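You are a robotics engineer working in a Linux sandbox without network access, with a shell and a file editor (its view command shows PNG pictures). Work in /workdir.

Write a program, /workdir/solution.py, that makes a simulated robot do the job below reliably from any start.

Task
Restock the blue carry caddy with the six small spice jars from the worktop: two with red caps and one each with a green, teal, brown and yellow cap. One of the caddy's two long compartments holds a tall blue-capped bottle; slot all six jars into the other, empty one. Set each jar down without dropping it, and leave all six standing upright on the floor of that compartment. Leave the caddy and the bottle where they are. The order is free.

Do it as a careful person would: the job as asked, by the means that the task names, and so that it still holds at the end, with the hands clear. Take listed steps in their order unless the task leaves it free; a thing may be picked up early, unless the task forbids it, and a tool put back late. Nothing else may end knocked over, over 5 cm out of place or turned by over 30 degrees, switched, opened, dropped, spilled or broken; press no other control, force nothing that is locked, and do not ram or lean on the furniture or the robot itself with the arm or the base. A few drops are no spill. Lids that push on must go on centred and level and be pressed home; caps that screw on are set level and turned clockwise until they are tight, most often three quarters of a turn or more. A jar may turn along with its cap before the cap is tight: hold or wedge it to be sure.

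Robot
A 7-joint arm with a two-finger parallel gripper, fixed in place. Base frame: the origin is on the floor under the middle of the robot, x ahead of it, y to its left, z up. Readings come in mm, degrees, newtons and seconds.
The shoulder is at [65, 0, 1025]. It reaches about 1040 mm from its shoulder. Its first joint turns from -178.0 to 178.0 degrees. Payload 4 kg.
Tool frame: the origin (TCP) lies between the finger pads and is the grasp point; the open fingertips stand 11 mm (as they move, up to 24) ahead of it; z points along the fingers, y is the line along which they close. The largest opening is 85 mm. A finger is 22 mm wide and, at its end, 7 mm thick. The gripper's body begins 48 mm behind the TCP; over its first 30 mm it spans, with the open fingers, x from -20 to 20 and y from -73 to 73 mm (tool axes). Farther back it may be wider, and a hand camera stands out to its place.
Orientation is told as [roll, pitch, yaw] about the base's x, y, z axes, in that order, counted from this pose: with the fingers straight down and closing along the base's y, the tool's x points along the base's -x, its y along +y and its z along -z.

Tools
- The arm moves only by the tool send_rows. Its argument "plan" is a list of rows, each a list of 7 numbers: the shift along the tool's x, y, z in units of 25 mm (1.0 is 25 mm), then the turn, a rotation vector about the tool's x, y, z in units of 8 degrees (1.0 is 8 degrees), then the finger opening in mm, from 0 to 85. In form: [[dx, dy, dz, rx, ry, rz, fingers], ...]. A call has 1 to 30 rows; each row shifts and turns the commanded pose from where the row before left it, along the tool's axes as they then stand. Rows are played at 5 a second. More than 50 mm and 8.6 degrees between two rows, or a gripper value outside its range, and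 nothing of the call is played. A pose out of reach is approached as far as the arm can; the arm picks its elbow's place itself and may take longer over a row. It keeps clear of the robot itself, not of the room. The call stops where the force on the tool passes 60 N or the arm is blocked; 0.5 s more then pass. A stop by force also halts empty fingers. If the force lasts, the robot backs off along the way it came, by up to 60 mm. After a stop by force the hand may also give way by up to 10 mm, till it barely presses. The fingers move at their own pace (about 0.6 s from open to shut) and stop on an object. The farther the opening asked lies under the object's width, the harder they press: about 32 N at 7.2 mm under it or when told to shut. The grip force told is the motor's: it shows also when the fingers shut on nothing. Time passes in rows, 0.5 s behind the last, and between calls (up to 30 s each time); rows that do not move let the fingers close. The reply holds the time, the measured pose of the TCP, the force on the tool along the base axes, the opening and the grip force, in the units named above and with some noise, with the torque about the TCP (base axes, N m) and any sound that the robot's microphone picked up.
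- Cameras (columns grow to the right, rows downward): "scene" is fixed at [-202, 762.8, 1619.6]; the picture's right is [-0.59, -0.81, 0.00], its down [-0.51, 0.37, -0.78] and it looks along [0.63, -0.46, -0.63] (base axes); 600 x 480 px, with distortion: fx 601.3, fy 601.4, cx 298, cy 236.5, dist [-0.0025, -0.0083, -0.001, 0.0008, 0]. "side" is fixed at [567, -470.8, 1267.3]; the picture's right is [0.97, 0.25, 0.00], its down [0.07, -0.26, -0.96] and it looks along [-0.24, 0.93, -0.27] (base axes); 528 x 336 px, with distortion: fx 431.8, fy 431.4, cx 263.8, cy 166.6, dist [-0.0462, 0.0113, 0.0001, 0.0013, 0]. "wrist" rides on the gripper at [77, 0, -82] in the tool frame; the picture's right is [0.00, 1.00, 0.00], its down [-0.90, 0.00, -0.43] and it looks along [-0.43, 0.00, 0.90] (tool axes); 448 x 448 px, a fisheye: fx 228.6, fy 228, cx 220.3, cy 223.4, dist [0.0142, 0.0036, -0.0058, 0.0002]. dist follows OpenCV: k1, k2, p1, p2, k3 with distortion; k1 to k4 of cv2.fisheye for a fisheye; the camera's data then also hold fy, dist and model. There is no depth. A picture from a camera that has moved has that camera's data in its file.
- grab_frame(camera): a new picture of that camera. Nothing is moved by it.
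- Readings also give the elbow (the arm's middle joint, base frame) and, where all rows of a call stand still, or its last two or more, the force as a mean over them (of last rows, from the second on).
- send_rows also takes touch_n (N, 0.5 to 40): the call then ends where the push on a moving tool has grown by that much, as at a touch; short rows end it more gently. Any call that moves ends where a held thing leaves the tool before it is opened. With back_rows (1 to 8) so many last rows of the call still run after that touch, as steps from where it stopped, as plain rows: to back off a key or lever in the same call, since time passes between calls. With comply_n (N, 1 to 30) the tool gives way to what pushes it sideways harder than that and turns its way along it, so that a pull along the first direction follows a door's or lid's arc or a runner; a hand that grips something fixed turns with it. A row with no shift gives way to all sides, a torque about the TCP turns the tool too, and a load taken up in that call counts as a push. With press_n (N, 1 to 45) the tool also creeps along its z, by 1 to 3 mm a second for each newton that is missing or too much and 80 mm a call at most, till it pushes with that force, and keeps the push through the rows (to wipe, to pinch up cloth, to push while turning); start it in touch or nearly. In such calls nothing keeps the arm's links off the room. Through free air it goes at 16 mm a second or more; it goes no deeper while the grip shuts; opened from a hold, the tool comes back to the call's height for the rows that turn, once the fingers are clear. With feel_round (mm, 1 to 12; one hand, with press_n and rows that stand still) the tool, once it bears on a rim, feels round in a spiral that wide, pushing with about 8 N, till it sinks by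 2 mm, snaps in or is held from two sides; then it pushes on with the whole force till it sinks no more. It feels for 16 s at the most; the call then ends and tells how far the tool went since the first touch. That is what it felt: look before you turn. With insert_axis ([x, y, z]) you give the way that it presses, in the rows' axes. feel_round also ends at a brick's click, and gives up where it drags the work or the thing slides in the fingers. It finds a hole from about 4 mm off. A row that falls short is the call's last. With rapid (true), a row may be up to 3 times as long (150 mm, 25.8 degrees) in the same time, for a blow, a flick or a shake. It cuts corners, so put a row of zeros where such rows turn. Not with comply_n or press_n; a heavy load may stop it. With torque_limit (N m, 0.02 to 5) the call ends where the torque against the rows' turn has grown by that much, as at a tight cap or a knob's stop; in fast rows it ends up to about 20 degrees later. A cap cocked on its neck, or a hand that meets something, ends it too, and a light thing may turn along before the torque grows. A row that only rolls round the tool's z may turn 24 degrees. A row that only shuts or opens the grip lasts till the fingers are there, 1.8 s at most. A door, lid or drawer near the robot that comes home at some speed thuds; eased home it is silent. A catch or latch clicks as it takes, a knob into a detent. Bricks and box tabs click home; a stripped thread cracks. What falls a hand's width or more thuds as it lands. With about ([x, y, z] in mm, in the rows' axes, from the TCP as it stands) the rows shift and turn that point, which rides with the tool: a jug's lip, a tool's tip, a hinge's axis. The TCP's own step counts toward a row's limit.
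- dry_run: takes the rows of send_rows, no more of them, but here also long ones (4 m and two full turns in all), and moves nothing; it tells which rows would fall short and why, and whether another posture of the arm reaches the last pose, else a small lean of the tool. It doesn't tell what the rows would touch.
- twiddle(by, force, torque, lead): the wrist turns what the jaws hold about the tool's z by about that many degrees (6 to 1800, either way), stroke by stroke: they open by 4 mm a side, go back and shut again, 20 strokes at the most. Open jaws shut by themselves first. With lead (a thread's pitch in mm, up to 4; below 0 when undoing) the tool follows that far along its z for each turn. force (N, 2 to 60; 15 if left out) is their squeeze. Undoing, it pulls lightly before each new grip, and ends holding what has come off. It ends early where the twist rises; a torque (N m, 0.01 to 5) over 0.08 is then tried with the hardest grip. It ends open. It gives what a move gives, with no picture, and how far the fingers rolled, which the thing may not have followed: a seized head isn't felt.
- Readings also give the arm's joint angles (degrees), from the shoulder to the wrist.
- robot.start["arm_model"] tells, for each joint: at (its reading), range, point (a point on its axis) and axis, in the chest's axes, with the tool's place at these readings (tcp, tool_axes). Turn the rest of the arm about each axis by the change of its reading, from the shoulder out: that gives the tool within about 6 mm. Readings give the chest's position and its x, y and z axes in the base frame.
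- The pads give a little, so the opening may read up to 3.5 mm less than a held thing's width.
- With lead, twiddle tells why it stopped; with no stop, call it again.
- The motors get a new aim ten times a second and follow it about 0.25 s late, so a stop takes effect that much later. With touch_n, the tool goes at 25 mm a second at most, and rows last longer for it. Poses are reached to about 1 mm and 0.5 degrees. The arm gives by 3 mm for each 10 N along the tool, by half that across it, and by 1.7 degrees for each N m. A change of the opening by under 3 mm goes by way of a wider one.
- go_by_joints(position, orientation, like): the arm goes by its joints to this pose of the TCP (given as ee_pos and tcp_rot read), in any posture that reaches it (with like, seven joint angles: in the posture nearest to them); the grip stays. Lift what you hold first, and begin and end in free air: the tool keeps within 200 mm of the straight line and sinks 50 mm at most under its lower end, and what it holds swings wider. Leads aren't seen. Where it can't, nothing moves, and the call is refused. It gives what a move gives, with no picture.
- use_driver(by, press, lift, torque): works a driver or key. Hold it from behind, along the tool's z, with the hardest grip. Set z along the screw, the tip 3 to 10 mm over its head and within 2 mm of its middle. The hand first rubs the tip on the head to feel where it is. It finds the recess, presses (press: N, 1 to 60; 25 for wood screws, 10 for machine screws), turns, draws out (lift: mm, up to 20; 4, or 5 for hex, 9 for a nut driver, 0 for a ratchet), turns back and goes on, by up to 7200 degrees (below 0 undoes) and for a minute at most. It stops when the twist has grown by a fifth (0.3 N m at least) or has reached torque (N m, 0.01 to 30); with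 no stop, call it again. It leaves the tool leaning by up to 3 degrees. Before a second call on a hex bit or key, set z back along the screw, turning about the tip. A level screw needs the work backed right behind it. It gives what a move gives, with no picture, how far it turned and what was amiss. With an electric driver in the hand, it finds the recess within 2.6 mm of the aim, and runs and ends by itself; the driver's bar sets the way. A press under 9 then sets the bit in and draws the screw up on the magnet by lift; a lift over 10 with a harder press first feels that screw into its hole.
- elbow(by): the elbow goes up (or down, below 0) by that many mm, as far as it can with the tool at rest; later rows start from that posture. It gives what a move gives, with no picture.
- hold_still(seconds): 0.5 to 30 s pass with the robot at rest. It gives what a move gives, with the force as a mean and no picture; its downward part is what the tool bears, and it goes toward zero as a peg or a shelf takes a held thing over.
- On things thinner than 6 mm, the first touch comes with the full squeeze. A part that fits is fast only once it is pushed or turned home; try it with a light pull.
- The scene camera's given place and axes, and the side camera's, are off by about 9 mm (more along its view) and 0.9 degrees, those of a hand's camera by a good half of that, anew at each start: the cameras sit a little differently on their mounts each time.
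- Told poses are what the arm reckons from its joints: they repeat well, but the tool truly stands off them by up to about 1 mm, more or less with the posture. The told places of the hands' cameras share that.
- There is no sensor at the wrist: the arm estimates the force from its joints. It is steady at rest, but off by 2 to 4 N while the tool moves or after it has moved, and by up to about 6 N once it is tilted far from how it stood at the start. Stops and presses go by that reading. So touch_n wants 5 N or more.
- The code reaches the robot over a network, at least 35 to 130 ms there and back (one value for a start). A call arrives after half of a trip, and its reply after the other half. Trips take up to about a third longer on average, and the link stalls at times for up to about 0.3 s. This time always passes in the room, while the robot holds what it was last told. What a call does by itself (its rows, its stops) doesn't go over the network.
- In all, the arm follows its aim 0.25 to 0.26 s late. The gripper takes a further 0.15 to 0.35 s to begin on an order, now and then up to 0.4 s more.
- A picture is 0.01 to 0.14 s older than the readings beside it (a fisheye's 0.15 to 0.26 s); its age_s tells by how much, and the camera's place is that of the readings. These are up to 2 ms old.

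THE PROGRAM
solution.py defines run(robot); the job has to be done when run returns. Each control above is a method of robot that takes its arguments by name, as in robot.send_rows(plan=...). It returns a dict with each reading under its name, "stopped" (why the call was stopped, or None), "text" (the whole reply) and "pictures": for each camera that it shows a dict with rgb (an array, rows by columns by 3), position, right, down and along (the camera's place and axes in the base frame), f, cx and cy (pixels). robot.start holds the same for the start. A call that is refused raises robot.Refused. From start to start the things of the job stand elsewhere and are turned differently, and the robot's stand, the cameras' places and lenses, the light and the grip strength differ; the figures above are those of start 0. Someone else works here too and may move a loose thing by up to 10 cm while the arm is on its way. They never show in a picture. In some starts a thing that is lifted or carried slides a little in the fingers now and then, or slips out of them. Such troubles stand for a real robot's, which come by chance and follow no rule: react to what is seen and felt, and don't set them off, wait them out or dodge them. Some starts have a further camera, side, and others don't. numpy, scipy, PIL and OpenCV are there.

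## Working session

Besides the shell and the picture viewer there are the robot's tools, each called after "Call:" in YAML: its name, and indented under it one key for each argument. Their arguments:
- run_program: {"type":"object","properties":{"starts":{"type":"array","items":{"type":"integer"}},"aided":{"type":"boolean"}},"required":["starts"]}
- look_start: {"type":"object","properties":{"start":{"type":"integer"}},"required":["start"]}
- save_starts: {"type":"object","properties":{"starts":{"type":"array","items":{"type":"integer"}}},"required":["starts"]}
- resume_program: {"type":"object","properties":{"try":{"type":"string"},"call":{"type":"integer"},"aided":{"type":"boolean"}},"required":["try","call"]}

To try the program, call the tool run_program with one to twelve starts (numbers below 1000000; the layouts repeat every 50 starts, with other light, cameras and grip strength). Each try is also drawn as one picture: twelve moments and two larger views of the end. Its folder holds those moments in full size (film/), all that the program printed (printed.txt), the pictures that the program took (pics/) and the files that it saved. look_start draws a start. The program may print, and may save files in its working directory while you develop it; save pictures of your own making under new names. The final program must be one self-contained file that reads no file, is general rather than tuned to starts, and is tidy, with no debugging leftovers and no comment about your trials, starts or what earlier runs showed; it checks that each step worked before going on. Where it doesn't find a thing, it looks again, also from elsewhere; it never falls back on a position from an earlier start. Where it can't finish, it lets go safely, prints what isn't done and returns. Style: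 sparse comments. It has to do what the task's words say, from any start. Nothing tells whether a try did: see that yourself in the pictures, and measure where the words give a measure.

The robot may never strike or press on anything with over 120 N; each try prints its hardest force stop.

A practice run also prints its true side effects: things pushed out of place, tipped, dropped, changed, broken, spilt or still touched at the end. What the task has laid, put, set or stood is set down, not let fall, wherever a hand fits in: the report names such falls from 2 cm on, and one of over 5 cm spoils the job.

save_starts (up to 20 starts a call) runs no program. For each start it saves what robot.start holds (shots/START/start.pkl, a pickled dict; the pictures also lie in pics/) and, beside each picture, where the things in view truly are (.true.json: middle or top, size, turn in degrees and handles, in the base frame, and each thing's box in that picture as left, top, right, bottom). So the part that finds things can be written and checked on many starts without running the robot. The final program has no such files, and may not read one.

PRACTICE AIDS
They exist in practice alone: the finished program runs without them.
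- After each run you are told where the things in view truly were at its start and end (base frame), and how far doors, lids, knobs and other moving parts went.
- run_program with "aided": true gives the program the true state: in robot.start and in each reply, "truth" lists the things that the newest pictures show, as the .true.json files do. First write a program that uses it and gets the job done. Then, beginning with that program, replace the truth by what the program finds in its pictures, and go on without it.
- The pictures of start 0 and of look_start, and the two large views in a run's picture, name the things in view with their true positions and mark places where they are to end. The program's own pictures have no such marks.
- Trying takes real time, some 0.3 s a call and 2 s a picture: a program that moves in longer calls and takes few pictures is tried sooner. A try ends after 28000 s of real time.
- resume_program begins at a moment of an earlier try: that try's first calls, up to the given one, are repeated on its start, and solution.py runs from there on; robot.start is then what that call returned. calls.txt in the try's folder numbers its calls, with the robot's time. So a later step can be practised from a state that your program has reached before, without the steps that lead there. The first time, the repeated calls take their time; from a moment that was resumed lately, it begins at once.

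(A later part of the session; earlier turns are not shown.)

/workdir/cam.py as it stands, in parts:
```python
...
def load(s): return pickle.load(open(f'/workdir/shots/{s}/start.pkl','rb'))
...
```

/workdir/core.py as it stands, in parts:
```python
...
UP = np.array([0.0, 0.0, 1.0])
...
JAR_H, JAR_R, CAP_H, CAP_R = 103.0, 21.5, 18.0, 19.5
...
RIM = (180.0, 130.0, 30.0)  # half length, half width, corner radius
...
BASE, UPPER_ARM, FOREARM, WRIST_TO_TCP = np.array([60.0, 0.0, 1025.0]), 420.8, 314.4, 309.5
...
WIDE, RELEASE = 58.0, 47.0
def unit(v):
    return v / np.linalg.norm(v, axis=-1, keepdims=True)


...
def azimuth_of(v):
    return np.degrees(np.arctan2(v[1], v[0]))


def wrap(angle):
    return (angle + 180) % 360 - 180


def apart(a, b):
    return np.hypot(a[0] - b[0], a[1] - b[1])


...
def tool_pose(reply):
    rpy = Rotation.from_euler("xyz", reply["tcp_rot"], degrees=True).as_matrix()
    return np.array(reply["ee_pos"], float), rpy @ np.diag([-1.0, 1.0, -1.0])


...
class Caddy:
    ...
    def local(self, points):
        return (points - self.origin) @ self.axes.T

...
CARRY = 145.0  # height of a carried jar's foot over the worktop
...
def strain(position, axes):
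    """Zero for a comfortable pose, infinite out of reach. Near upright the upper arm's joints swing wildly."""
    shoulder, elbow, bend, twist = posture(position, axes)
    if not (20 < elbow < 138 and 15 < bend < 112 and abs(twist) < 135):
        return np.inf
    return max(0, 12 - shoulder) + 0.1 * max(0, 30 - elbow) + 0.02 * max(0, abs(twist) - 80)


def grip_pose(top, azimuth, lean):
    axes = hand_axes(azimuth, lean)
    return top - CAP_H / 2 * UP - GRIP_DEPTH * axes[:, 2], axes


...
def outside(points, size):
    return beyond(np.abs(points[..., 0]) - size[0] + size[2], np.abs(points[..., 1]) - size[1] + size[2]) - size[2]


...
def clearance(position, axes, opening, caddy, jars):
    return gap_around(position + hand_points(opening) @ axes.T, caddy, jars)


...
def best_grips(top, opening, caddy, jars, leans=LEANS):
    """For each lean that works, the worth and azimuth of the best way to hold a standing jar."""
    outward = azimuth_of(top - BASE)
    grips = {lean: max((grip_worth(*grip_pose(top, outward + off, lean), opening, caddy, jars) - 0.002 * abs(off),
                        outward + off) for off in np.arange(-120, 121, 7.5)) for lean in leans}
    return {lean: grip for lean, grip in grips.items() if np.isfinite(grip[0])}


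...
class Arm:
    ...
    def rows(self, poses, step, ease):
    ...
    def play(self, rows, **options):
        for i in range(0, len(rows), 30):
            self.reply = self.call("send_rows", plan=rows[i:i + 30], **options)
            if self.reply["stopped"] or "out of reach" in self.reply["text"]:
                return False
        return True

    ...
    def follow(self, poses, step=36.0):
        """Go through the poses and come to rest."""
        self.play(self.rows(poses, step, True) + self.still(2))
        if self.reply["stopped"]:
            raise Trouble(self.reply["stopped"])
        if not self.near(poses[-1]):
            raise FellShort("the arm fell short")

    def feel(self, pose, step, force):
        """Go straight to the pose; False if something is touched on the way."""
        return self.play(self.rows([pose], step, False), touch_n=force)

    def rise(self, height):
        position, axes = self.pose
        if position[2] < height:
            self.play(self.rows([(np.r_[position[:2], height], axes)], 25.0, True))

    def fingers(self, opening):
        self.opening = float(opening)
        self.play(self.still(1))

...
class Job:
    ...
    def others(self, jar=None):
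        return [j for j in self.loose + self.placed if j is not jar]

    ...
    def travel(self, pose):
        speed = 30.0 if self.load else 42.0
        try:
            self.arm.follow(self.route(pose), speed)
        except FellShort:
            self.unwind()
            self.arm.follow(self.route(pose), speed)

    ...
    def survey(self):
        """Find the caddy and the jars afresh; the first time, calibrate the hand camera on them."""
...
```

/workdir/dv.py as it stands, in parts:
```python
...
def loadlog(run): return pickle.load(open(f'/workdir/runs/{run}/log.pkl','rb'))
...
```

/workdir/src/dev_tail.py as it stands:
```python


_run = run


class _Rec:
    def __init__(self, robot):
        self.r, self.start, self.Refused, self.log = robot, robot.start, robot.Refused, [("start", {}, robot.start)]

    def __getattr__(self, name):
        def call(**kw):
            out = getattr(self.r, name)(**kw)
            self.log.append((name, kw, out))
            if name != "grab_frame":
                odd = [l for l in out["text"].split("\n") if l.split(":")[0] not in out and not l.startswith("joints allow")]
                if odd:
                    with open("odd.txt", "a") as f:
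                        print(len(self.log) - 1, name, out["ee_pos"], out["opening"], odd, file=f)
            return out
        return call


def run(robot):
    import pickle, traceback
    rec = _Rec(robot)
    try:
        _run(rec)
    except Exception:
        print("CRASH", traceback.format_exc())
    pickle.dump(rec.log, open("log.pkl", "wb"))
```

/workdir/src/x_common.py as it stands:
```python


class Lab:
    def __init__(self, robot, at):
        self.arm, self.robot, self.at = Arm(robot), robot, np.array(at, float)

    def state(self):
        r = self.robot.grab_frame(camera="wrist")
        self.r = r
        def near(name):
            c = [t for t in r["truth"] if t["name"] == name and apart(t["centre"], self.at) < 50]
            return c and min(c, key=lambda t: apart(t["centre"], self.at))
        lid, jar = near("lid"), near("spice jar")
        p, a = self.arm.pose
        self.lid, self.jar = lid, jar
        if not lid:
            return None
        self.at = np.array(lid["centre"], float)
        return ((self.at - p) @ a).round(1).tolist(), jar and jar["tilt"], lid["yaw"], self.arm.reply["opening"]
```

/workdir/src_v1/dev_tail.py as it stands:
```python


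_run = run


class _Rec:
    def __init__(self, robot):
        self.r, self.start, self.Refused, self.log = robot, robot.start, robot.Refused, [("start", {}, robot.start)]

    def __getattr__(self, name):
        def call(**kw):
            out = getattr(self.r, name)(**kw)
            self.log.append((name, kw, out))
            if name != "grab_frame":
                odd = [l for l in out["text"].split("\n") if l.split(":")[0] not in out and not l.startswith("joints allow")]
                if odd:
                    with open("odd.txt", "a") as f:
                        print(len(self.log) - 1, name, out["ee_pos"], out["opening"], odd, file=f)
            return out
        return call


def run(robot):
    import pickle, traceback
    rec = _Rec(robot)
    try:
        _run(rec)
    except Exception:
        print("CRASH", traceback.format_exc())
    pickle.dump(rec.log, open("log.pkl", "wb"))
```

```bash
cd /workdir && cat core.py src/x_common.py > solution.py; cat >> solution.py <<'E'


def run(robot):
    job = Job(robot); arm = job.arm
    job.survey()
    rng = np.random.default_rng(1)
    def room(j): return min([apart(j.top, o.top) for o in job.others(j)] + [outside(job.caddy.local(j.top), RIM)]) - 0.3 * abs(apart(j.top, BASE) - 520)
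    jar = max(job.loose, key=room)
    L = Lab(robot, jar.top); L.arm = arm
    grips = best_grips(jar.top, WIDE, job.caddy, job.others(jar), [5])
    az = grips[5][1]
    arm.opening = WIDE
    p, a = grip_pose(jar.top, az, 5)
    job.travel((p + CARRY * UP, a))
    stats = {}
    for k in range(72):
        lean = (5, 5, 0, 20, 5, 30)[(k // 4) % 6]
        top = np.r_[L.at[:2], job.worktop + JAR_H]
        p, a = grip_pose(top, az + rng.uniform(-15, 15), lean)
        if clearance(p, a, WIDE, job.caddy, job.others(jar)) < 3 or not np.isfinite(strain(p, a)):
            continue
        arm.opening = 52.0
        arm.follow([(p, a)], 15.0)
        arm.fingers(0)
        for _ in range(3):
            arm.play(arm.rows([(p + 6 * UP, a)], 10.0, False))
            arm.feel((p - 10 * UP, a), 2.5, 6.0)
        arm.fingers(RELEASE)
        s = L.state()
        stats.setdefault(lean, []).append(abs(s[0][1]))
        if abs(s[0][1]) > 2.8:
            p, a = arm.pose
            side = rng.choice([-1, 1])
            x = unit(a[:, 0] * [1, 1, 0])
            arm.follow([(p + side * 18 * x + 5 * UP, a)], 5.0)
            s2 = L.state()
            arm.fingers(56)
            print("cling", k, len(robot.log), lean, jar.colour, s, side, s2, L.state())
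    print({k: (len(v), int((np.array(v) > 2.8).sum())) for k, v in stats.items()}, arm.reply["grasp_force"])
    arm.rise(1200)
E
cat src/dev_tail.py >> solution.py; python3 -m py_compile solution.py
```

```text
(no output)
```

Call:
run_program:
  starts: [868617,18,5,12]
  aided: true

```text
start 868617: the program ran to its end; ended at 968 s after 738 calls; force stops 0; side effects: none; picture: runs/017_start868617/film.png
truly, at the start (base frame, mm): spice jar middle [467.0, 287.0, 960.0], turned 31.0 degrees; spice jar middle [533.0, 372.0, 960.0], turned -87.0 degrees; spice jar middle [337.0, 575.0, 960.0], turned 76.0 degrees; spice jar middle [348.0, 308.0, 960.0], turned -122.0 degrees; spice jar middle [305.0, 450.0, 960.0], turned 136.0 degrees; spice jar middle [463.0, 466.0, 960.0], turned -176.0 degrees; lid middle [305.0, 450.0, 1004.0], turned 136.0 degrees; lid middle [348.0, 308.0, 1004.0], turned -122.0 degrees; lid middle [337.0, 575.0, 1004.0], turned 76.0 degrees; lid middle [467.0, 287.0, 1004.0], turned 31.0 degrees; lid middle [463.0, 466.0, 1004.0], turned -176.0 degrees; lid middle [533.0, 372.0, 1004.0], turned -87.0 degrees
truly, at the end (base frame, mm): spice jar middle [467.0, 287.0, 960.0], turned 31.0 degrees; spice jar middle [533.0, 372.0, 960.0], turned -87.0 degrees; spice jar middle [337.0, 575.0, 960.0], turned 76.0 degrees; spice jar middle [348.0, 308.0, 960.0], turned -122.0 degrees; spice jar middle [311.0, 446.0, 960.0], turned 136.0 degrees; spice jar middle [463.0, 466.0, 960.0], turned -176.0 degrees; lid middle [311.0, 446.0, 1004.0], turned 136.0 degrees; lid middle [337.0, 575.0, 1004.0], turned 76.0 degrees; lid middle [348.0, 308.0, 1004.0], turned -122.0 degrees; lid middle [463.0, 466.0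, 1004.0], turned -176.0 degrees; lid middle [467.0, 287.0, 1004.0], turned 31.0 degrees; lid middle [533.0, 372.0, 1004.0], turned -87.0 degrees; grind nut of the pepper mill middle [606.0, 394.0, 941.0], turned to 135.0 degrees (shut 0.0, open 270.0); glass mixing bowl middle [573.0, 644.0, 963.0], turned -45.0 degrees; head of the pepper mill middle [629.0, 418.0, 941.0], turned to -0.0 degrees (shut 0.0, open 360.0); base unit drawer middle [415.0, 486.0, 780.0], slid to 0.0 (shut 0.0, open 475.0)
truly, parts that move: grind nut of the pepper mill turns from 0 (shut) to 270 (open) degrees: 135 at the start, 135 to 135 on the way, 135 at the end; head of the pepper mill turns from 0 (shut) to 360 (open) degrees: -0 at the start, -0 to -0 on the way, -0 at the end; base unit drawer slides from 0 (shut) to 475 (open) mm: 0 at the start, 0 to 0 on the way, 0 at the end
{5: (36, 0), 0: (12, 0), 20: (12, 0), 30: (12, 0)} 0.1

start 18: the program ran to its end; ended at 1081 s after 838 calls; force stops 0; side effects: none; picture: runs/017_start18/film.png
truly, at the start (base frame, mm): spice jar middle [514.0, 312.0, 960.0], turned 47.0 degrees; spice jar middle [409.0, 226.0, 960.0], turned 143.0 degrees; spice jar middle [432.0, 302.0, 960.0], turned -64.0 degrees; spice jar middle [340.0, 258.0, 960.0], turned 131.0 degrees; spice jar middle [314.0, 578.0, 960.0], turned -26.0 degrees; spice jar middle [165.0, 549.0, 960.0], turned 17.0 degrees; lid middle [340.0, 258.0, 1004.0], turned 131.0 degrees; lid middle [432.0, 302.0, 1004.0], turned -64.0 degrees; lid middle [409.0, 226.0, 1004.0], turned 143.0 degrees; lid middle [514.0, 312.0, 1004.0], turned 46.0 degrees; lid middle [314.0, 578.0, 1004.0], turned -26.0 degrees; lid middle [165.0, 549.0, 1004.0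], turned 17.0 degrees; grind nut of the pepper mill middle [571.0, 429.0, 941.0], turned to 135.0 degrees (shut 0.0, open 270.0); head of the pepper mill middle [594.0, 453.0, 941.0], turned to -0.0 degrees (shut 0.0, open 360.0); carry caddy middle [651.0, 198.0, 1015.0], turned 45.0 degrees; base unit drawer middle [380.0, 521.0, 780.0], slid to 0.0 (shut 0.0, open 475.0)
truly, at the end (base frame, mm): spice jar middle [514.0, 312.0, 960.0], turned 47.0 degrees; spice jar middle [409.0, 226.0, 960.0], turned 143.0 degrees; spice jar middle [432.0, 302.0, 960.0], turned -64.0 degrees; spice jar middle [340.0, 258.0, 960.0], turned 131.0 degrees; spice jar middle [314.0, 578.0, 960.0], turned -26.0 degrees; spice jar middle [246.0, 520.0, 960.0], turned -1.0 degrees; lid middle [246.0, 520.0, 1004.0], turned -1.0 degrees; lid middle [314.0, 578.0, 1004.0], turned -26.0 degrees; lid middle [340.0, 258.0, 1004.0], turned 131.0 degrees; lid middle [432.0, 302.0, 1004.0], turned -64.0 degrees; lid middle [409.0, 226.0, 1004.0], turned 143.0 degrees; lid middle [514.0, 312.0, 1004.0], turned 46.0 degrees; glass mixing bowl middle [537.0, 679.0, 963.0], turned -45.0 degrees; grind nut of the pepper mill middle [571.0, 429.0, 941.0], turned to 135.0 degrees (shut 0.0, open 270.0); head of the pepper mill middle [594.0, 453.0, 941.0], turned to -0.0 degrees (shut 0.0, open 360.0); base unit drawer middle [380.0, 521.0, 780.0], slid to 0.0 (shut 0.0, open 475.0)
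truly, parts that move: grind nut of the pepper mill turns from 0 (shut) to 270 (open) degrees: 135 at the start, 135 to 135 on the way, 135 at the end; head of the pepper mill turns from 0 (shut) to 360 (open) degrees: -0 at the start, -0 to -0 on the way, -0 at the end; base unit drawer slides from 0 (shut) to 475 (open) mm: 0 at the start, 0 to 0 on the way, 0 at the end
 ([17.0, 3.0, 18.1], 0, 28.0, 56.8)
cling 18 235 5 red ([-0.1, 3.2, 11.1], 2, 25.0, 46.8) -1 ([14.1, 3.5, 17.7], 2, 22.0, 46.8) ([16.0, 7.2, 19.0], 0, 22.0, 55.5)
cling 19 249 5 red ([0.3, -4.4, 11.0], 4, 24.0, 47.6) -1 ([7.8, -3.5, 15.4], 9, 26.0, 47.6) ([13.1, -9.2, 16.6], 4, 26.0, 56.8)
cling 20 263 30 red ([0.0, -4.8, 11.7], 1, 22.0, 47.6) -1 ([11.7, -5.3, 24.6], 1, 23.0, 47.6) ([11.2, -6.3, 25.4], 0, 23.0, 56.4)
cling 24 307 5 red ([-0.9, 3.8, 11.3], 2, 23.0, 46.8) 1 ([-18.0, 5.0, 14.5], 2, 25.0, 46.8) ([-19.3, 8.0, 15.4], 0, 25.0, 56.0)
cling 25 321 5 red ([-0.8, -4.9, 11.7], 1, 25.0, 47.6) -1 ([15.1, -5.5, 18.0], 1, 28.0, 47.6) ([15.8, -6.7, 19.0], 0, 28.0, 56.8)
cling 26 335 5 red ([0.2, 3.9, 10.9], 5, 26.0, 47.6) -1 ([15.8, 4.5, 17.7], 4, 24.0, 47.6) ([18.6, 10.2, 17.7], 0, 24.0, 56.4)
cling 29 369 5 red ([0.7, 3.0, 11.3], 2, 22.0, 46.8) -1 ([13.0, 3.3, 17.1], 4, 19.0, 46.8) ([16.8, 9.3, 17.4], 0, 19.0, 56.0)
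cling 31 393 5 red ([-0.4, 3.7, 11.5], 0, 18.0, 47.6) -1 ([16.8, 3.9, 17.7], 0, 18.0, 47.6) ([16.8, 3.9, 17.6], 0, 18.0, 56.8)
cling 32 407 0 red ([-0.1, 3.7, 10.9], 2, 18.0, 47.6) -1 ([13.5, 4.1, 16.2], 3, 14.0, 47.6) ([16.9, 9.1, 17.2], 0, 14.0, 56.4)
cling 40 491 5 red ([0.6, 4.1, 10.4], 2, 11.0, 47.6) 1 ([-13.8, 3.7, 14.2], 3, 14.0, 47.6) ([-15.5, 7.7, 15.2], 0, 15.0, 56.4)
cling 42 515 5 red ([0.3, 4.0, 11.3], 2, 13.0, 46.8) 1 ([-15.6, 4.7, 15.1], 2, 15.0, 46.8) ([-17.5, 6.8, 16.0], 0, 15.0, 56.0)
cling 43 529 5 red ([0.5, 3.8, 10.5], 3, 14.0, 47.6) 1 ([-13.7, 3.8, 14.2], 3, 18.0, 47.6) ([-16.2, 8.9, 15.1], 0, 18.0, 56.4)
cling 48 583 5 red ([0.0, -4.3, 10.4], 2, 19.0, 47.6) 1 ([-16.2, -5.7, 13.7], 1, 16.0, 47.6) ([-17.3, -7.7, 14.7], 0, 16.0, 56.4)
cling 50 607 5 red ([1.2, 3.8, 10.2], 1, 14.0, 47.6) 1 ([-13.5, 3.3, 14.0], 3, 16.0, 47.6) ([-16.2, 7.9, 14.8], 0, 16.0, 56.4)
cling 52 631 5 red ([0.2, 3.5, 11.3], 3, 14.0, 46.8) -1 ([9.8, 3.5, 17.4], 5, 11.0, 46.8) ([14.5, 9.0, 17.6], 1, 10.0, 56.0)
cling 53 645 5 red ([1.7, 3.1, 10.2], 7, 8.0, 47.6) 1 ([-5.2, 3.3, 14.1], 9, 10.0, 47.6) ([-11.1, 8.4, 14.8], 4, 11.0, 56.4)
cling 54 659 5 red ([-2.6, 3.8, 11.6], 2, 8.0, 47.6) -1 ([4.8, 3.1, 15.7], 8, 5.0, 47.6) ([8.3, 8.3, 17.0], 4, 4.0, 56.8)
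cling 55 673 5 red ([1.0, 3.5, 11.5], 0, 5.0, 46.8) -1 ([18.2, 4.4, 18.7], 0, 4.0, 46.8) ([18.2, 4.4, 18.6], 0, 4.0, 56.0)
cling 64 767 5 red ([1.5, 3.6, 10.5], 1, 2.0, 47.2) -1 ([17.2, 5.5, 16.8], 2, -2.0, 47.2) ([18.3, 7.4, 17.9], 0, -2.0, 56.4)
{5: (36, 22), 0: (12, 2), 20: (12, 0), 30: (12, 1)} 0.0

start 5: the program ran to its end; ended at 954 s after 738 calls; force stops 0; side effects: none; picture: runs/017_start5/film.png
truly, at the start (base frame, mm): spice jar middle [412.0, 273.0, 960.0], turned 165.0 degrees; caddy top [574.0, 275.0, 914.0], turned 45.0 degrees; spice jar middle [450.0, 359.0, 960.0], turned -109.0 degrees; spice jar middle [280.0, 622.0, 960.0], turned 129.0 degrees; spice jar middle [307.0, 498.0, 960.0], turned -10.0 degrees; spice jar middle [47.0, 556.0, 960.0], turned -88.0 degrees; spice jar middle [182.0, 563.0, 960.0], turned 85.0 degrees; lid middle [412.0, 273.0, 1004.0], turned 165.0 degrees; lid middle [450.0, 359.0, 1004.0], turned -109.0 degrees; lid middle [657.0, 192.0, 1141.0], turned -45.0 degrees; carry caddy middle [615.0, 233.0, 1015.0], turned 45.0 degrees; vinegar bottle middle [657.0, 192.0, 1030.0], turned -45.0 degrees; lid middle [307.0, 498.0, 1004.0], turned -10.0 degrees; grind nut of the pepper mill middle [535.0, 465.0, 941.0], turned to 135.0 degrees (shut 0.0, open 270.0); head of the pepper mill middle [559.0, 488.0, 941.0], turned to -0.0 degrees (shut 0.0, open 360.0); lid middle [182.0, 563.0, 1004.0], turned 85.0 degrees
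truly, at the end (base frame, mm): spice jar middle [412.0, 273.0, 960.0], turned 165.0 degrees; spice jar middle [450.0, 359.0, 960.0], turned -109.0 degrees; spice jar middle [280.0, 622.0, 960.0], turned 129.0 degrees; spice jar middle [307.0, 498.0, 960.0], turned -10.0 degrees; spice jar middle [40.0, 558.0, 960.0], turned -92.0 degrees; spice jar middle [182.0, 563.0, 960.0], turned 85.0 degrees; lid middle [40.0, 558.0, 1004.0], turned -92.0 degrees; lid middle [182.0, 563.0, 1004.0], turned 85.0 degrees; lid middle [280.0, 622.0, 1004.0], turned 129.0 degrees; lid middle [307.0, 498.0, 1004.0], turned -10.0 degrees
truly, parts that move: grind nut of the pepper mill turns from 0 (shut) to 270 (open) degrees: 135 at the start, 135 to 135 on the way, 135 at the end; head of the pepper mill turns from 0 (shut) to 360 (open) degrees: -0 at the start, -0 to -0 on the way, -0 at the end; base unit drawer slides from 0 (shut) to 475 (open) mm: 0 at the start, 0 to 0 on the way, 0 at the end
{5: (36, 0), 0: (12, 0), 20: (12, 0), 30: (12, 0)} 0.2

start 12: the program ran to its end; ended at 1087 s after 862 calls; force stops 0; side effects: none; picture: runs/017_start12/film.png
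truly, at the start (base frame, mm): spice jar middle [446.0, 374.0, 960.0], turned 107.0 degrees; spice jar middle [256.0, 373.0, 960.0], turned -80.0 degrees; spice jar middle [385.0, 221.0, 960.0], turned -123.0 degrees; spice jar middle [349.0, 465.0, 960.0], turned -41.0 degrees; spice jar middle [145.0, 565.0, 960.0], turned 0.0 degrees; spice jar middle [424.0, 495.0, 960.0], turned 141.0 degrees; lid middle [256.0, 373.0, 1004.0], turned -80.0 degrees; lid middle [145.0, 565.0, 1004.0], turned 0.0 degrees; lid middle [349.0, 465.0, 1004.0], turned -41.0 degrees; lid middle [385.0, 221.0, 1004.0], turned -123.0 degrees; lid middle [446.0, 374.0, 1004.0], turned 107.0 degrees; lid middle [424.0, 495.0, 1004.0], turned 141.0 degrees
truly, at the end (base frame, mm): spice jar middle [446.0, 374.0, 960.0], turned 107.0 degrees; caddy top [609.0, 240.0, 914.0], turned 45.0 degrees; spice jar middle [256.0, 373.0, 960.0], turned -80.0 degrees; spice jar middle [385.0, 221.0, 960.0], turned -123.0 degrees; spice jar middle [349.0, 465.0, 960.0], turned -41.0 degrees; spice jar middle [223.0, 554.0, 960.0], turned -20.0 degrees; spice jar middle [424.0, 495.0, 960.0], turned 141.0 degrees; lid middle [223.0, 554.0, 1004.0], turned -20.0 degrees; lid middle [349.0, 465.0, 1004.0], turned -41.0 degrees; lid middle [256.0, 373.0, 1004.0], turned -80.0 degrees; lid middle [424.0, 495.0, 1004.0], turned 141.0 degrees; lid middle [446.0, 374.0, 1004.0], turned 107.0 degrees; lid middle [385.0, 221.0, 1004.0], turned -123.0 degrees; glass mixing bowl middle [537.0, 679.0, 963.0], turned -45.0 degrees; base unit drawer middle [379.0, 521.0, 780.0], slid to 0.0 (shut 0.0, open 475.0)
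truly, parts that move: grind nut of the pepper mill turns from 0 (shut) to 270 (open) degrees: 135 at the start, 135 to 135 on the way, 135 at the end; head of the pepper mill turns from 0 (shut) to 360 (open) degrees: -0 at the start, -0 to -0 on the way, -0 at the end; base unit drawer slides from 0 (shut) to 475 (open) mm: 0 at the start, 0 to 0 on the way, 0 at the end
16.1, -9.0, 17.6], 0, -10.0, 56.8)
cling 25 333 5 yellow ([1.2, 3.8, 11.4], 3, -11.0, 46.8) -1 ([1.7, 2.0, 15.9], 14, -17.0, 46.8) ([2.6, 6.8, 15.9], 16, -17.0, 55.7)
cling 27 357 5 yellow ([-0.1, 3.0, 10.7], 10, -18.0, 46.8) 1 ([-8.1, 2.6, 14.8], 12, -17.0, 46.8) ([-12.4, 9.1, 14.5], 7, -16.0, 56.8)
cling 28 371 5 yellow ([-5.4, 3.4, 10.2], 5, -17.0, 46.8) 1 ([-20.2, 5.9, 13.1], 3, -15.0, 46.8) ([-21.4, 10.8, 14.3], 0, -15.0, 56.0)
cling 31 405 5 yellow ([-0.1, 4.4, 10.5], 1, -17.0, 47.6) -1 ([18.0, 4.9, 18.3], 0, -18.0, 47.6) ([18.0, 4.9, 18.2], 0, -18.0, 56.3)
cling 40 499 5 yellow ([-0.2, 4.2, 10.5], 1, -19.0, 47.6) 1 ([-16.5, 4.9, 13.9], 0, -14.0, 47.6) ([-16.5, 6.0, 15.0], 0, -14.0, 56.3)
cling 41 513 5 yellow ([0.4, -4.0, 10.2], 2, -12.0, 47.3) 1 ([-13.2, -5.1, 13.8], 2, -15.0, 47.3) ([-16.0, -8.0, 15.0], 0, -16.0, 56.3)
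cling 48 587 5 yellow ([0.7, 3.7, 10.3], 0, -17.0, 47.6) 1 ([-16.7, 5.4, 14.4], 0, -13.0, 47.6) ([-16.8, 5.4, 15.3], 0, -13.0, 56.8)
cling 51 621 5 yellow ([-0.2, 3.9, 10.4], 3, -15.0, 47.6) 1 ([-12.9, 4.2, 13.7], 3, -12.0, 47.6) ([-16.4, 9.0, 14.6], 0, -12.0, 56.3)
cling 52 635 5 yellow ([0.9, 3.9, 11.0], 5, -15.0, 47.6) 1 ([-11.4, 3.9, 13.8], 6, -14.0, 47.6) ([-16.3, 9.2, 14.3], 2, -13.0, 56.8)
cling 53 649 5 yellow ([-0.9, 3.5, 11.5], 4, -14.0, 47.6) 1 ([-11.9, 4.3, 14.1], 6, -12.0, 47.6) ([-17.1, 10.2, 14.8], 1, -11.0, 56.8)
cling 54 663 5 yellow ([-0.9, 3.1, 10.2], 1, -13.0, 46.8) -1 ([14.8, 4.1, 16.8], 2, -15.0, 46.8) ([16.4, 7.9, 17.9], 0, -15.0, 56.0)
cling 55 677 5 yellow ([0.4, -4.1, 10.5], 2, -12.0, 47.3) 1 ([-13.1, -4.5, 14.6], 3, -14.0, 47.6) ([-16.0, -9.4, 15.7], 0, -14.0, 56.3)
cling 58 711 0 yellow ([-0.2, -4.0, 10.3], 2, -14.0, 46.8) 1 ([-7.3, -3.4, 14.0], 6, -21.0, 46.8) ([-11.2, -8.9, 15.1], 2, -22.0, 55.7)
cling 59 725 0 yellow ([-0.5, 3.8, 11.0], 2, -20.0, 47.3) 1 ([-4.0, 2.1, 14.1], 11, -15.0, 47.3) ([-6.3, 7.9, 14.1], 8, -15.0, 56.0)
cling 60 739 20 yellow ([-5.4, 3.3, 9.7], 5, -16.0, 46.8) -1 ([1.7, 3.2, 16.6], 7, -17.0, 46.8) ([6.6, 8.6, 19.4], 2, -19.0, 56.0)
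cling 61 753 20 yellow ([2.0, 3.1, 12.7], 0, -19.0, 47.3) -1 ([16.6, 3.4, 23.1], 0, -19.0, 47.3) ([17.3, 3.9, 23.2], 0, -19.0, 56.0)
cling 65 797 5 yellow ([2.1, 3.1, 10.4], 4, -22.0, 47.3) 1 ([-11.5, 4.1, 14.1], 5, -20.0, 47.3) ([-16.2, 9.3, 13.8], 1, -19.0, 56.3)
cling 66 811 5 yellow ([-0.5, 3.0, 11.8], 0, -20.0, 46.8) 1 ([-18.5, 2.9, 15.4], 0, -20.0, 46.8) ([-18.5, 2.9, 15.1], 0, -20.0, 56.0)
{5: (36, 22), 0: (12, 5), 20: (12, 4), 30: (12, 0)} 0.0
```

```bash
cd /workdir && cat > t23.py <<'E'
from dv import *
import sys,glob,os
def cycles(run):
    log=loadlog(run);out=[]
    for i,(n,kw,o) in enumerate(log):
        if n=='grab_frame' and i>20 and log[i-1][0]=='send_rows' and len(log[i-1][1]['plan'])==1 and log[i-1][1]['plan'][0][6]==47 and log[i-2][0]=='send_rows':
            r=log[i-1][2];p,a=tool_pose(r)
            lid=min((t for t in o['truth'] if t['name']=='lid'),key=lambda t:apart(t['centre'],p))
            d=(np.array(lid['centre'])-p)@a
            h=log[i-2][2]
            out.append(dict(i=i,lean=round(np.degrees(np.arccos(-a[2,2]))),rel=round(wrap(azimuth_of(a[:,1])-lid['yaw'])),yaw=lid['yaw'],y=d[1],z=d[2],x=d[0],f=h['grasp_force'],op=h['opening'],fz=h['wrist_force'][2],tilt=lid['tilt']))
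    return out
if __name__=='__main__':
  for d in sorted(glob.glob(f'runs/{sys.argv[1]}_*')):
    C=cycles(os.path.basename(d));print(d,'force',np.mean([c['f'] for c in C]).round(1),'op',np.mean([c['op'] for c in C]).round(2))
    print(' cling',sorted((c['lean'],c['rel']) for c in C if abs(c['y'])>2.8))
    print(' free ',sorted((c['lean'],c['rel']) for c in C if abs(c['y'])<=2.8))
E
python3 t23.py 017 | sed 's/), (/ /g; s/, /:/g'
```

```text
runs/017_start12 force 37.6 op 39.07
 cling [(0:-9 0:-3 0:5 0:9 0:24 5:-18 5:-15 5:-9 5:-9 5:-8 5:-6 5:-5 5:-4 5:4 5:5 5:5 5:6 5:6 5:8 5:9 5:12 5:12 5:13 5:15 5:18 5:20 5:20 20:-4 20:-3 20:2 20:10)]
 free  [(0:-5 0:-2 0:2 0:12 0:19 0:20 0:20 5:-18 5:-3 5:-1 5:-1 5:-1 5:2 5:4 5:4 5:5 5:7 5:16 5:18 5:18 5:21 20:-4 20:-2 20:10 20:10 20:14 20:16 20:19 20:23 30:-5 30:-4 30:-3 30:-2 30:-1 30:1 30:6 30:19 30:19 30:19 30:21 30:21)]
runs/017_start18 force 37.6 op 38.88
 cling [(0:-42 0:-39 5:-43 5:-36 5:-34 5:-34 5:-34 5:-34 5:-33 5:-32 5:-32 5:-30 5:-29 5:-26 5:-22 5:-21 5:-21 5:-21 5:-20 5:-19 5:-18 5:-12 5:-9 5:-8 30:-19)]
 free  [(0:-45 0:-33 0:-32 0:-31 0:-26 0:-22 0:-16 0:-15 0:-6 0:-1 5:-54 5:-46 5:-42 5:-40 5:-32 5:-32 5:-29 5:-28 5:-28 5:-16 5:-16 5:-5 5:1 5:3 20:-50 20:-47 20:-41 20:-40 20:-29 20:-24 20:-18 20:-17 20:-15 20:-14 20:-4 21:-24 30:-45 30:-42 30:-42 30:-38 30:-34 30:-20 30:-19 30:-18 30:-17 30:-1 30:0)]
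runs/017_start5 force 20.7 op 38.9
 cling []
 free  [(0:76 0:92 0:92 0:94 0:95 0:95 0:98 0:100 0:104 0:104 0:104 0:105 5:79 5:80 5:80 5:81 5:81 5:81 5:82 5:83 5:83 5:84 5:84 5:85 5:85 5:85 5:87 5:88 5:89 5:89 5:91 5:91 5:91 5:95 5:97 5:97 5:98 5:98 5:100 5:101 5:101 5:101 5:103 5:103 5:103 5:103 5:105 5:106 20:78 20:79 20:79 20:84 20:85 20:87 20:89 20:90 20:92 20:98 20:99 20:100 30:83 30:85 30:90 30:93 30:93 30:93 30:99 30:100 30:102 30:102 30:106 30:107)]
runs/017_start868617 force 23.8 op 38.81
 cling []
 free  [(0:-178 0:-167 0:-163 0:-163 0:-163 0:-162 0:-158 0:-157 0:-155 0:-155 0:-154 0:-154 5:-177 5:-177 5:-177 5:-176 5:-176 5:-174 5:-174 5:-174 5:-174 5:-173 5:-173 5:-172 5:-171 5:-171 5:-169 5:-168 5:-166 5:-166 5:-165 5:-164 5:-163 5:-162 5:-161 5:-161 5:-160 5:-159 5:-157 5:-157 5:-155 5:-155 5:-154 5:-154 5:-152 5:-151 5:-150 5:-149 20:-179 20:-179 20:-172 20:-170 20:-170 20:-168 20:-166 20:-166 20:-160 20:-158 20:-156 20:180 30:-175 30:-172 30:-166 30:-165 30:-165 30:-165 30:-159 30:-158 30:-156 30:-155 30:-151 30:-151)]
```

```bash
cd /workdir && python3 - <<'E'
import pickle,collections,numpy as np
R=pickle.load(open('v/rel.pkl','rb'))
D=collections.defaultdict(list)
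for r in R: D[r[0]].append(r[7])
print(sorted((round(np.mean(v)),k[9:]) for k,v in D.items()))
E
cat core.py src/x_common.py > solution.py; cat >> solution.py <<'E'


def run(robot):
    job = Job(robot); arm = job.arm
    job.survey()
    rng = np.random.default_rng(1)
    def room(j): return min([apart(j.top, o.top) for o in job.others(j)] + [outside(job.caddy.local(j.top), RIM)]) - 0.3 * abs(apart(j.top, BASE) - 520)
    jar = max(job.loose, key=room)
    L = Lab(robot, jar.top); L.arm = arm
    az = best_grips(jar.top, WIDE, job.caddy, job.others(jar), [5])[5][1]
    arm.opening = WIDE
    p, a = grip_pose(jar.top, az, 5)
    job.travel((p + CARRY * UP, a))
    stats, forces = {}, {}
    for k in range(50):
        mode = ("full", "light", "ease", "notouch", "mid")[k % 5]
        top = np.r_[L.at[:2], job.worktop + JAR_H]
        p, a = grip_pose(top, az + rng.uniform(-15, 15), 5)
        if clearance(p, a, WIDE, job.caddy, job.others(jar)) < 3 or not np.isfinite(strain(p, a)):
            continue
        arm.opening = 52.0
        arm.follow([(p, a)], 15.0)
        arm.fingers({"light": 36, "mid": 34.5}.get(mode, 0))
        for n in range(3):
            arm.play(arm.rows([(p + 6 * UP, a)], 10.0, False))
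            if mode == "ease" and n == 0:
                arm.fingers(36)
            if mode == "notouch":
                arm.play(arm.rows([(p + 2 * UP, a)], 2.5, False))
            else:
                arm.feel((p - 10 * UP, a), 2.5, 6.0)
        forces.setdefault(mode, []).append(arm.reply["grasp_force"])
        arm.fingers(RELEASE)
        s = L.state()
        stats.setdefault(mode, []).append(s[0])
        if abs(s[0][1]) > 2.8:
            p, a = arm.pose
            x = unit(a[:, 0] * [1, 1, 0]) * rng.choice([-1, 1])
            arm.follow([(p + 20 * x, a)], 5.0)
            arm.fingers(56)
            L.state()
    for k, v in stats.items():
        v = np.array(v)
        print(k, len(v), "cling", int((abs(v[:, 1]) > 2.8).sum()), "z", v[:, 2].mean().round(1), v[:, 2].min(), "force", np.mean(forces[k]).round(1))
    arm.rise(1200)
E
cat src/dev_tail.py >> solution.py; python3 -m py_compile solution.py
```

```text
[(20, '10'), (20, '27'), (20, '777725'), (21, '5'), (21, '500004'), (21, '7'), (22, '1'), (23, '16'), (23, '24'), (23, '8'), (23, '9'), (24, '654336'), (24, '868617'), (25, '71208'), (26, '123402'), (26, '30'), (27, '15'), (27, '17'), (27, '999923'), (28, '20'), (28, '26'), (30, '31430'), (31, '222238'), (32, '0'), (32, '28'), (33, '19'), (33, '22'), (34, '11'), (35, '2'), (35, '21'), (36, '410011'), (37, '29'), (37, '345639'), (38, '12'), (38, '18'), (39, '3'), (40, '6'), (41, '14'), (42, '25'), (43, '23'), (43, '90034'), (45, '4')]
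```

Call:
run_program:
  starts: [12,18,4,23]
  aided: true

```text
start 12: the program ran to its end; ended at 666 s after 528 calls; force stops 0; side effects: none; picture: runs/018_start12/film.png
truly, at the start (base frame, mm): spice jar middle [446.0, 374.0, 960.0], turned 107.0 degrees; spice jar middle [256.0, 373.0, 960.0], turned -80.0 degrees; spice jar middle [385.0, 221.0, 960.0], turned -123.0 degrees; spice jar middle [349.0, 465.0, 960.0], turned -41.0 degrees; spice jar middle [145.0, 565.0, 960.0], turned 0.0 degrees; spice jar middle [424.0, 495.0, 960.0], turned 141.0 degrees; lid middle [256.0, 373.0, 1004.0], turned -80.0 degrees; lid middle [145.0, 565.0, 1004.0], turned 0.0 degrees; lid middle [349.0, 465.0, 1004.0], turned -41.0 degrees; lid middle [385.0, 221.0, 1004.0], turned -123.0 degrees; lid middle [446.0, 374.0, 1004.0], turned 107.0 degrees; lid middle [424.0, 495.0, 1004.0], turned 141.0 degrees
truly, at the end (base frame, mm): spice jar middle [446.0, 374.0, 960.0], turned 107.0 degrees; caddy top [609.0, 240.0, 914.0], turned 45.0 degrees; spice jar middle [256.0, 373.0, 960.0], turned -80.0 degrees; spice jar middle [385.0, 221.0, 960.0], turned -123.0 degrees; spice jar middle [349.0, 465.0, 960.0], turned -41.0 degrees; spice jar middle [134.0, 564.0, 960.0], turned 3.0 degrees; spice jar middle [424.0, 495.0, 960.0], turned 141.0 degrees; lid middle [134.0, 564.0, 1004.0], turned 3.0 degrees; lid middle [256.0, 373.0, 1004.0], turned -80.0 degrees; lid middle [349.0, 465.0, 1004.0], turned -41.0 degrees; lid middle [424.0, 495.0, 1004.0], turned 141.0 degrees; lid middle [446.0, 374.0, 1004.0], turned 107.0 degrees
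truly, parts that move: grind nut of the pepper mill turns from 0 (shut) to 270 (open) degrees: 135 at the start, 135 to 135 on the way, 135 at the end; head of the pepper mill turns from 0 (shut) to 360 (open) degrees: -0 at the start, -0 to -0 on the way, -0 at the end; base unit drawer slides from 0 (shut) to 475 (open) mm: 0 at the start, 0 to 0 on the way, 0 at the end
full 10 cling 0 z 8.9 8.5 force 37.8
light 10 cling 0 z 9.0 8.6 force 11.0
ease 10 cling 0 z 8.6 8.2 force 10.1
notouch 10 cling 0 z 10.9 10.4 force 37.8
mid 10 cling 0 z 8.8 7.8 force 20.0

start 18: the program ran to its end; ended at 675 s after 528 calls; force stops 0; side effects: none; picture: runs/018_start18/film.png
truly, at the start (base frame, mm): spice jar middle [514.0, 312.0, 960.0], turned 47.0 degrees; spice jar middle [409.0, 226.0, 960.0], turned 143.0 degrees; spice jar middle [432.0, 302.0, 960.0], turned -64.0 degrees; spice jar middle [340.0, 258.0, 960.0], turned 131.0 degrees; spice jar middle [314.0, 578.0, 960.0], turned -26.0 degrees; spice jar middle [165.0, 549.0, 960.0], turned 17.0 degrees; lid middle [340.0, 258.0, 1004.0], turned 131.0 degrees; lid middle [432.0, 302.0, 1004.0], turned -64.0 degrees; lid middle [409.0, 226.0, 1004.0], turned 143.0 degrees; lid middle [514.0, 312.0, 1004.0], turned 46.0 degrees; lid middle [314.0, 578.0, 1004.0], turned -26.0 degrees; lid middle [165.0, 549.0, 1004.0], turned 17.0 degrees; grind nut of the pepper mill middle [571.0, 429.0, 941.0], turned to 135.0 degrees (shut 0.0, open 270.0); head of the pepper mill middle [594.0, 453.0, 941.0], turned to -0.0 degrees (shut 0.0, open 360.0); carry caddy middle [651.0, 198.0, 1015.0], turned 45.0 degrees; base unit drawer middle [380.0, 521.0, 780.0], slid to 0.0 (shut 0.0, open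 475.0)
truly, at the end (base frame, mm): spice jar middle [514.0, 312.0, 960.0], turned 47.0 degrees; spice jar middle [409.0, 226.0, 960.0], turned 143.0 degrees; spice jar middle [432.0, 302.0, 960.0], turned -64.0 degrees; spice jar middle [340.0, 258.0, 960.0], turned 131.0 degrees; spice jar middle [314.0, 578.0, 960.0], turned -26.0 degrees; spice jar middle [162.0, 530.0, 960.0], turned 16.0 degrees; lid middle [162.0, 530.0, 1004.0], turned 16.0 degrees; lid middle [314.0, 578.0, 1004.0], turned -26.0 degrees; lid middle [340.0, 258.0, 1004.0], turned 131.0 degrees; lid middle [432.0, 302.0, 1004.0], turned -64.0 degrees; lid middle [409.0, 226.0, 1004.0], turned 143.0 degrees
truly, parts that move: grind nut of the pepper mill turns from 0 (shut) to 270 (open) degrees: 135 at the start, 135 to 135 on the way, 135 at the end; head of the pepper mill turns from 0 (shut) to 360 (open) degrees: -0 at the start, -0 to -0 on the way, -0 at the end; base unit drawer slides from 0 (shut) to 475 (open) mm: 0 at the start, 0 to 0 on the way, 0 at the end
full 10 cling 0 z 9.2 8.3 force 37.7
light 10 cling 0 z 8.7 8.5 force 7.7
ease 10 cling 0 z 8.7 8.3 force 9.3
notouch 10 cling 0 z 11.0 10.3 force 37.6
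mid 10 cling 0 z 9.0 8.5 force 12.9

start 4: the program ran to its end; ended at 682 s after 531 calls; force stops 0; side effects: none; picture: runs/018_start4/film.png
truly, at the start (base frame, mm): spice jar middle [362.0, 184.0, 960.0], turned -91.0 degrees; spice jar middle [348.0, 339.0, 960.0], turned -110.0 degrees; spice jar middle [413.0, 279.0, 960.0], turned -37.0 degrees; spice jar middle [278.0, 483.0, 960.0], turned -172.0 degrees; spice jar middle [155.0, 539.0, 960.0], turned -114.0 degrees; spice jar middle [191.0, 425.0, 960.0], turned -57.0 degrees; lid middle [191.0, 425.0, 1004.0], turned -57.0 degrees; lid middle [348.0, 339.0, 1004.0], turned -110.0 degrees; lid middle [278.0, 483.0, 1004.0], turned -172.0 degrees; lid middle [362.0, 184.0, 1004.0], turned -91.0 degrees; lid middle [413.0, 279.0, 1004.0], turned -37.0 degrees; lid middle [155.0, 539.0, 1004.0], turned -114.0 degrees; grind nut of the pepper mill middle [535.0, 394.0, 941.0], turned to 135.0 degrees (shut 0.0, open 270.0); head of the pepper mill middle [559.0, 418.0, 941.0], turned to -0.0 degrees (shut 0.0, open 360.0)
truly, at the end (base frame, mm): spice jar middle [362.0, 184.0, 960.0], turned -91.0 degrees; caddy top [574.0, 204.0, 914.0], turned 45.0 degrees; spice jar middle [348.0, 339.0, 960.0], turned -110.0 degrees; spice jar middle [413.0, 279.0, 960.0], turned -37.0 degrees; spice jar middle [278.0, 483.0, 960.0], turned -172.0 degrees; spice jar middle [157.0, 543.0, 960.0], turned -114.0 degrees; spice jar middle [191.0, 425.0, 960.0], turned -57.0 degrees; lid middle [157.0, 543.0, 1004.0], turned -114.0 degrees; lid middle [191.0, 425.0, 1004.0], turned -57.0 degrees; lid middle [278.0, 483.0, 1004.0], turned -172.0 degrees; lid middle [348.0, 339.0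, 1004.0], turned -110.0 degrees; lid middle [413.0, 279.0, 1004.0], turned -37.0 degrees; glass mixing bowl middle [502.0, 644.0, 963.0], turned -45.0 degrees
truly, parts that move: grind nut of the pepper mill turns from 0 (shut) to 270 (open) degrees: 135 at the start, 135 to 135 on the way, 135 at the end; head of the pepper mill turns from 0 (shut) to 360 (open) degrees: -0 at the start, -0 to -0 on the way, -0 at the end
full 10 cling 0 z 10.4 9.9 force 44.6
light 10 cling 0 z 10.3 9.5 force 14.9
ease 10 cling 0 z 10.3 9.8 force 12.5
notouch 10 cling 1 z 12.4 11.8 force 44.7
mid 10 cling 0 z 10.4 9.8 force 24.9

start 23: the program ran to its end; ended at 653 s after 528 calls; force stops 0; side effects: none; picture: runs/018_start23/film.png
truly, at the start (base frame, mm): spice jar middle [343.0, 313.0, 960.0], turned -123.0 degrees; caddy top [538.0, 240.0, 914.0], turned 45.0 degrees; spice jar middle [394.0, 417.0, 960.0], turned 138.0 degrees; spice jar middle [125.0, 450.0, 960.0], turned 18.0 degrees; spice jar middle [319.0, 513.0, 960.0], turned -152.0 degrees; spice jar middle [244.0, 394.0, 960.0], turned -68.0 degrees; spice jar middle [196.0, 333.0, 960.0], turned -83.0 degrees; lid middle [621.0, 157.0, 1141.0], turned -45.0 degrees; lid middle [343.0, 313.0, 1004.0], turned -123.0 degrees; vinegar bottle middle [621.0, 157.0, 1030.0], turned -45.0 degrees; carry caddy middle [580.0, 198.0, 1015.0], turned 45.0 degrees; lid middle [196.0, 333.0, 1004.0], turned -83.0 degrees; lid middle [244.0, 394.0, 1004.0], turned -68.0 degrees; lid middle [394.0, 417.0, 1004.0], turned 138.0 degrees; grind nut of the pepper mill middle [500.0, 429.0, 941.0], turned to 135.0 degrees (shut 0.0, open 270.0)
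truly, at the end (base frame, mm): spice jar middle [343.0, 313.0, 960.0], turned -123.0 degrees; spice jar middle [394.0, 417.0, 960.0], turned 138.0 degrees; spice jar middle [110.0, 441.0, 960.0], turned 18.0 degrees; spice jar middle [319.0, 513.0, 960.0], turned -152.0 degrees; spice jar middle [244.0, 394.0, 960.0], turned -68.0 degrees; spice jar middle [196.0, 333.0, 960.0], turned -83.0 degrees; lid middle [110.0, 441.0, 1004.0], turned 18.0 degrees; lid middle [196.0, 333.0, 1004.0], turned -83.0 degrees; lid middle [244.0, 394.0, 1004.0], turned -68.0 degrees; lid middle [319.0, 513.0, 1004.0], turned -152.0 degrees; lid middle [343.0, 313.0, 1004.0], turned -123.0 degrees; lid middle [394.0, 417.0, 1004.0], turned 138.0 degrees
truly, parts that move: grind nut of the pepper mill turns from 0 (shut) to 270 (open) degrees: 135 at the start, 135 to 135 on the way, 135 at the end; head of the pepper mill turns from 0 (shut) to 360 (open) degrees: -0 at the start, -0 to -0 on the way, -0 at the end; base unit drawer slides from 0 (shut) to 475 (open) mm: 0 at the start, 0 to 0 on the way, 0 at the end
full 10 cling 0 z 9.4 9.2 force 42.6
light 10 cling 0 z 9.1 8.5 force 10.8
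ease 10 cling 0 z 9.0 8.5 force 10.9
notouch 10 cling 0 z 11.3 10.7 force 42.7
mid 10 cling 0 z 9.1 8.4 force 18.4
```

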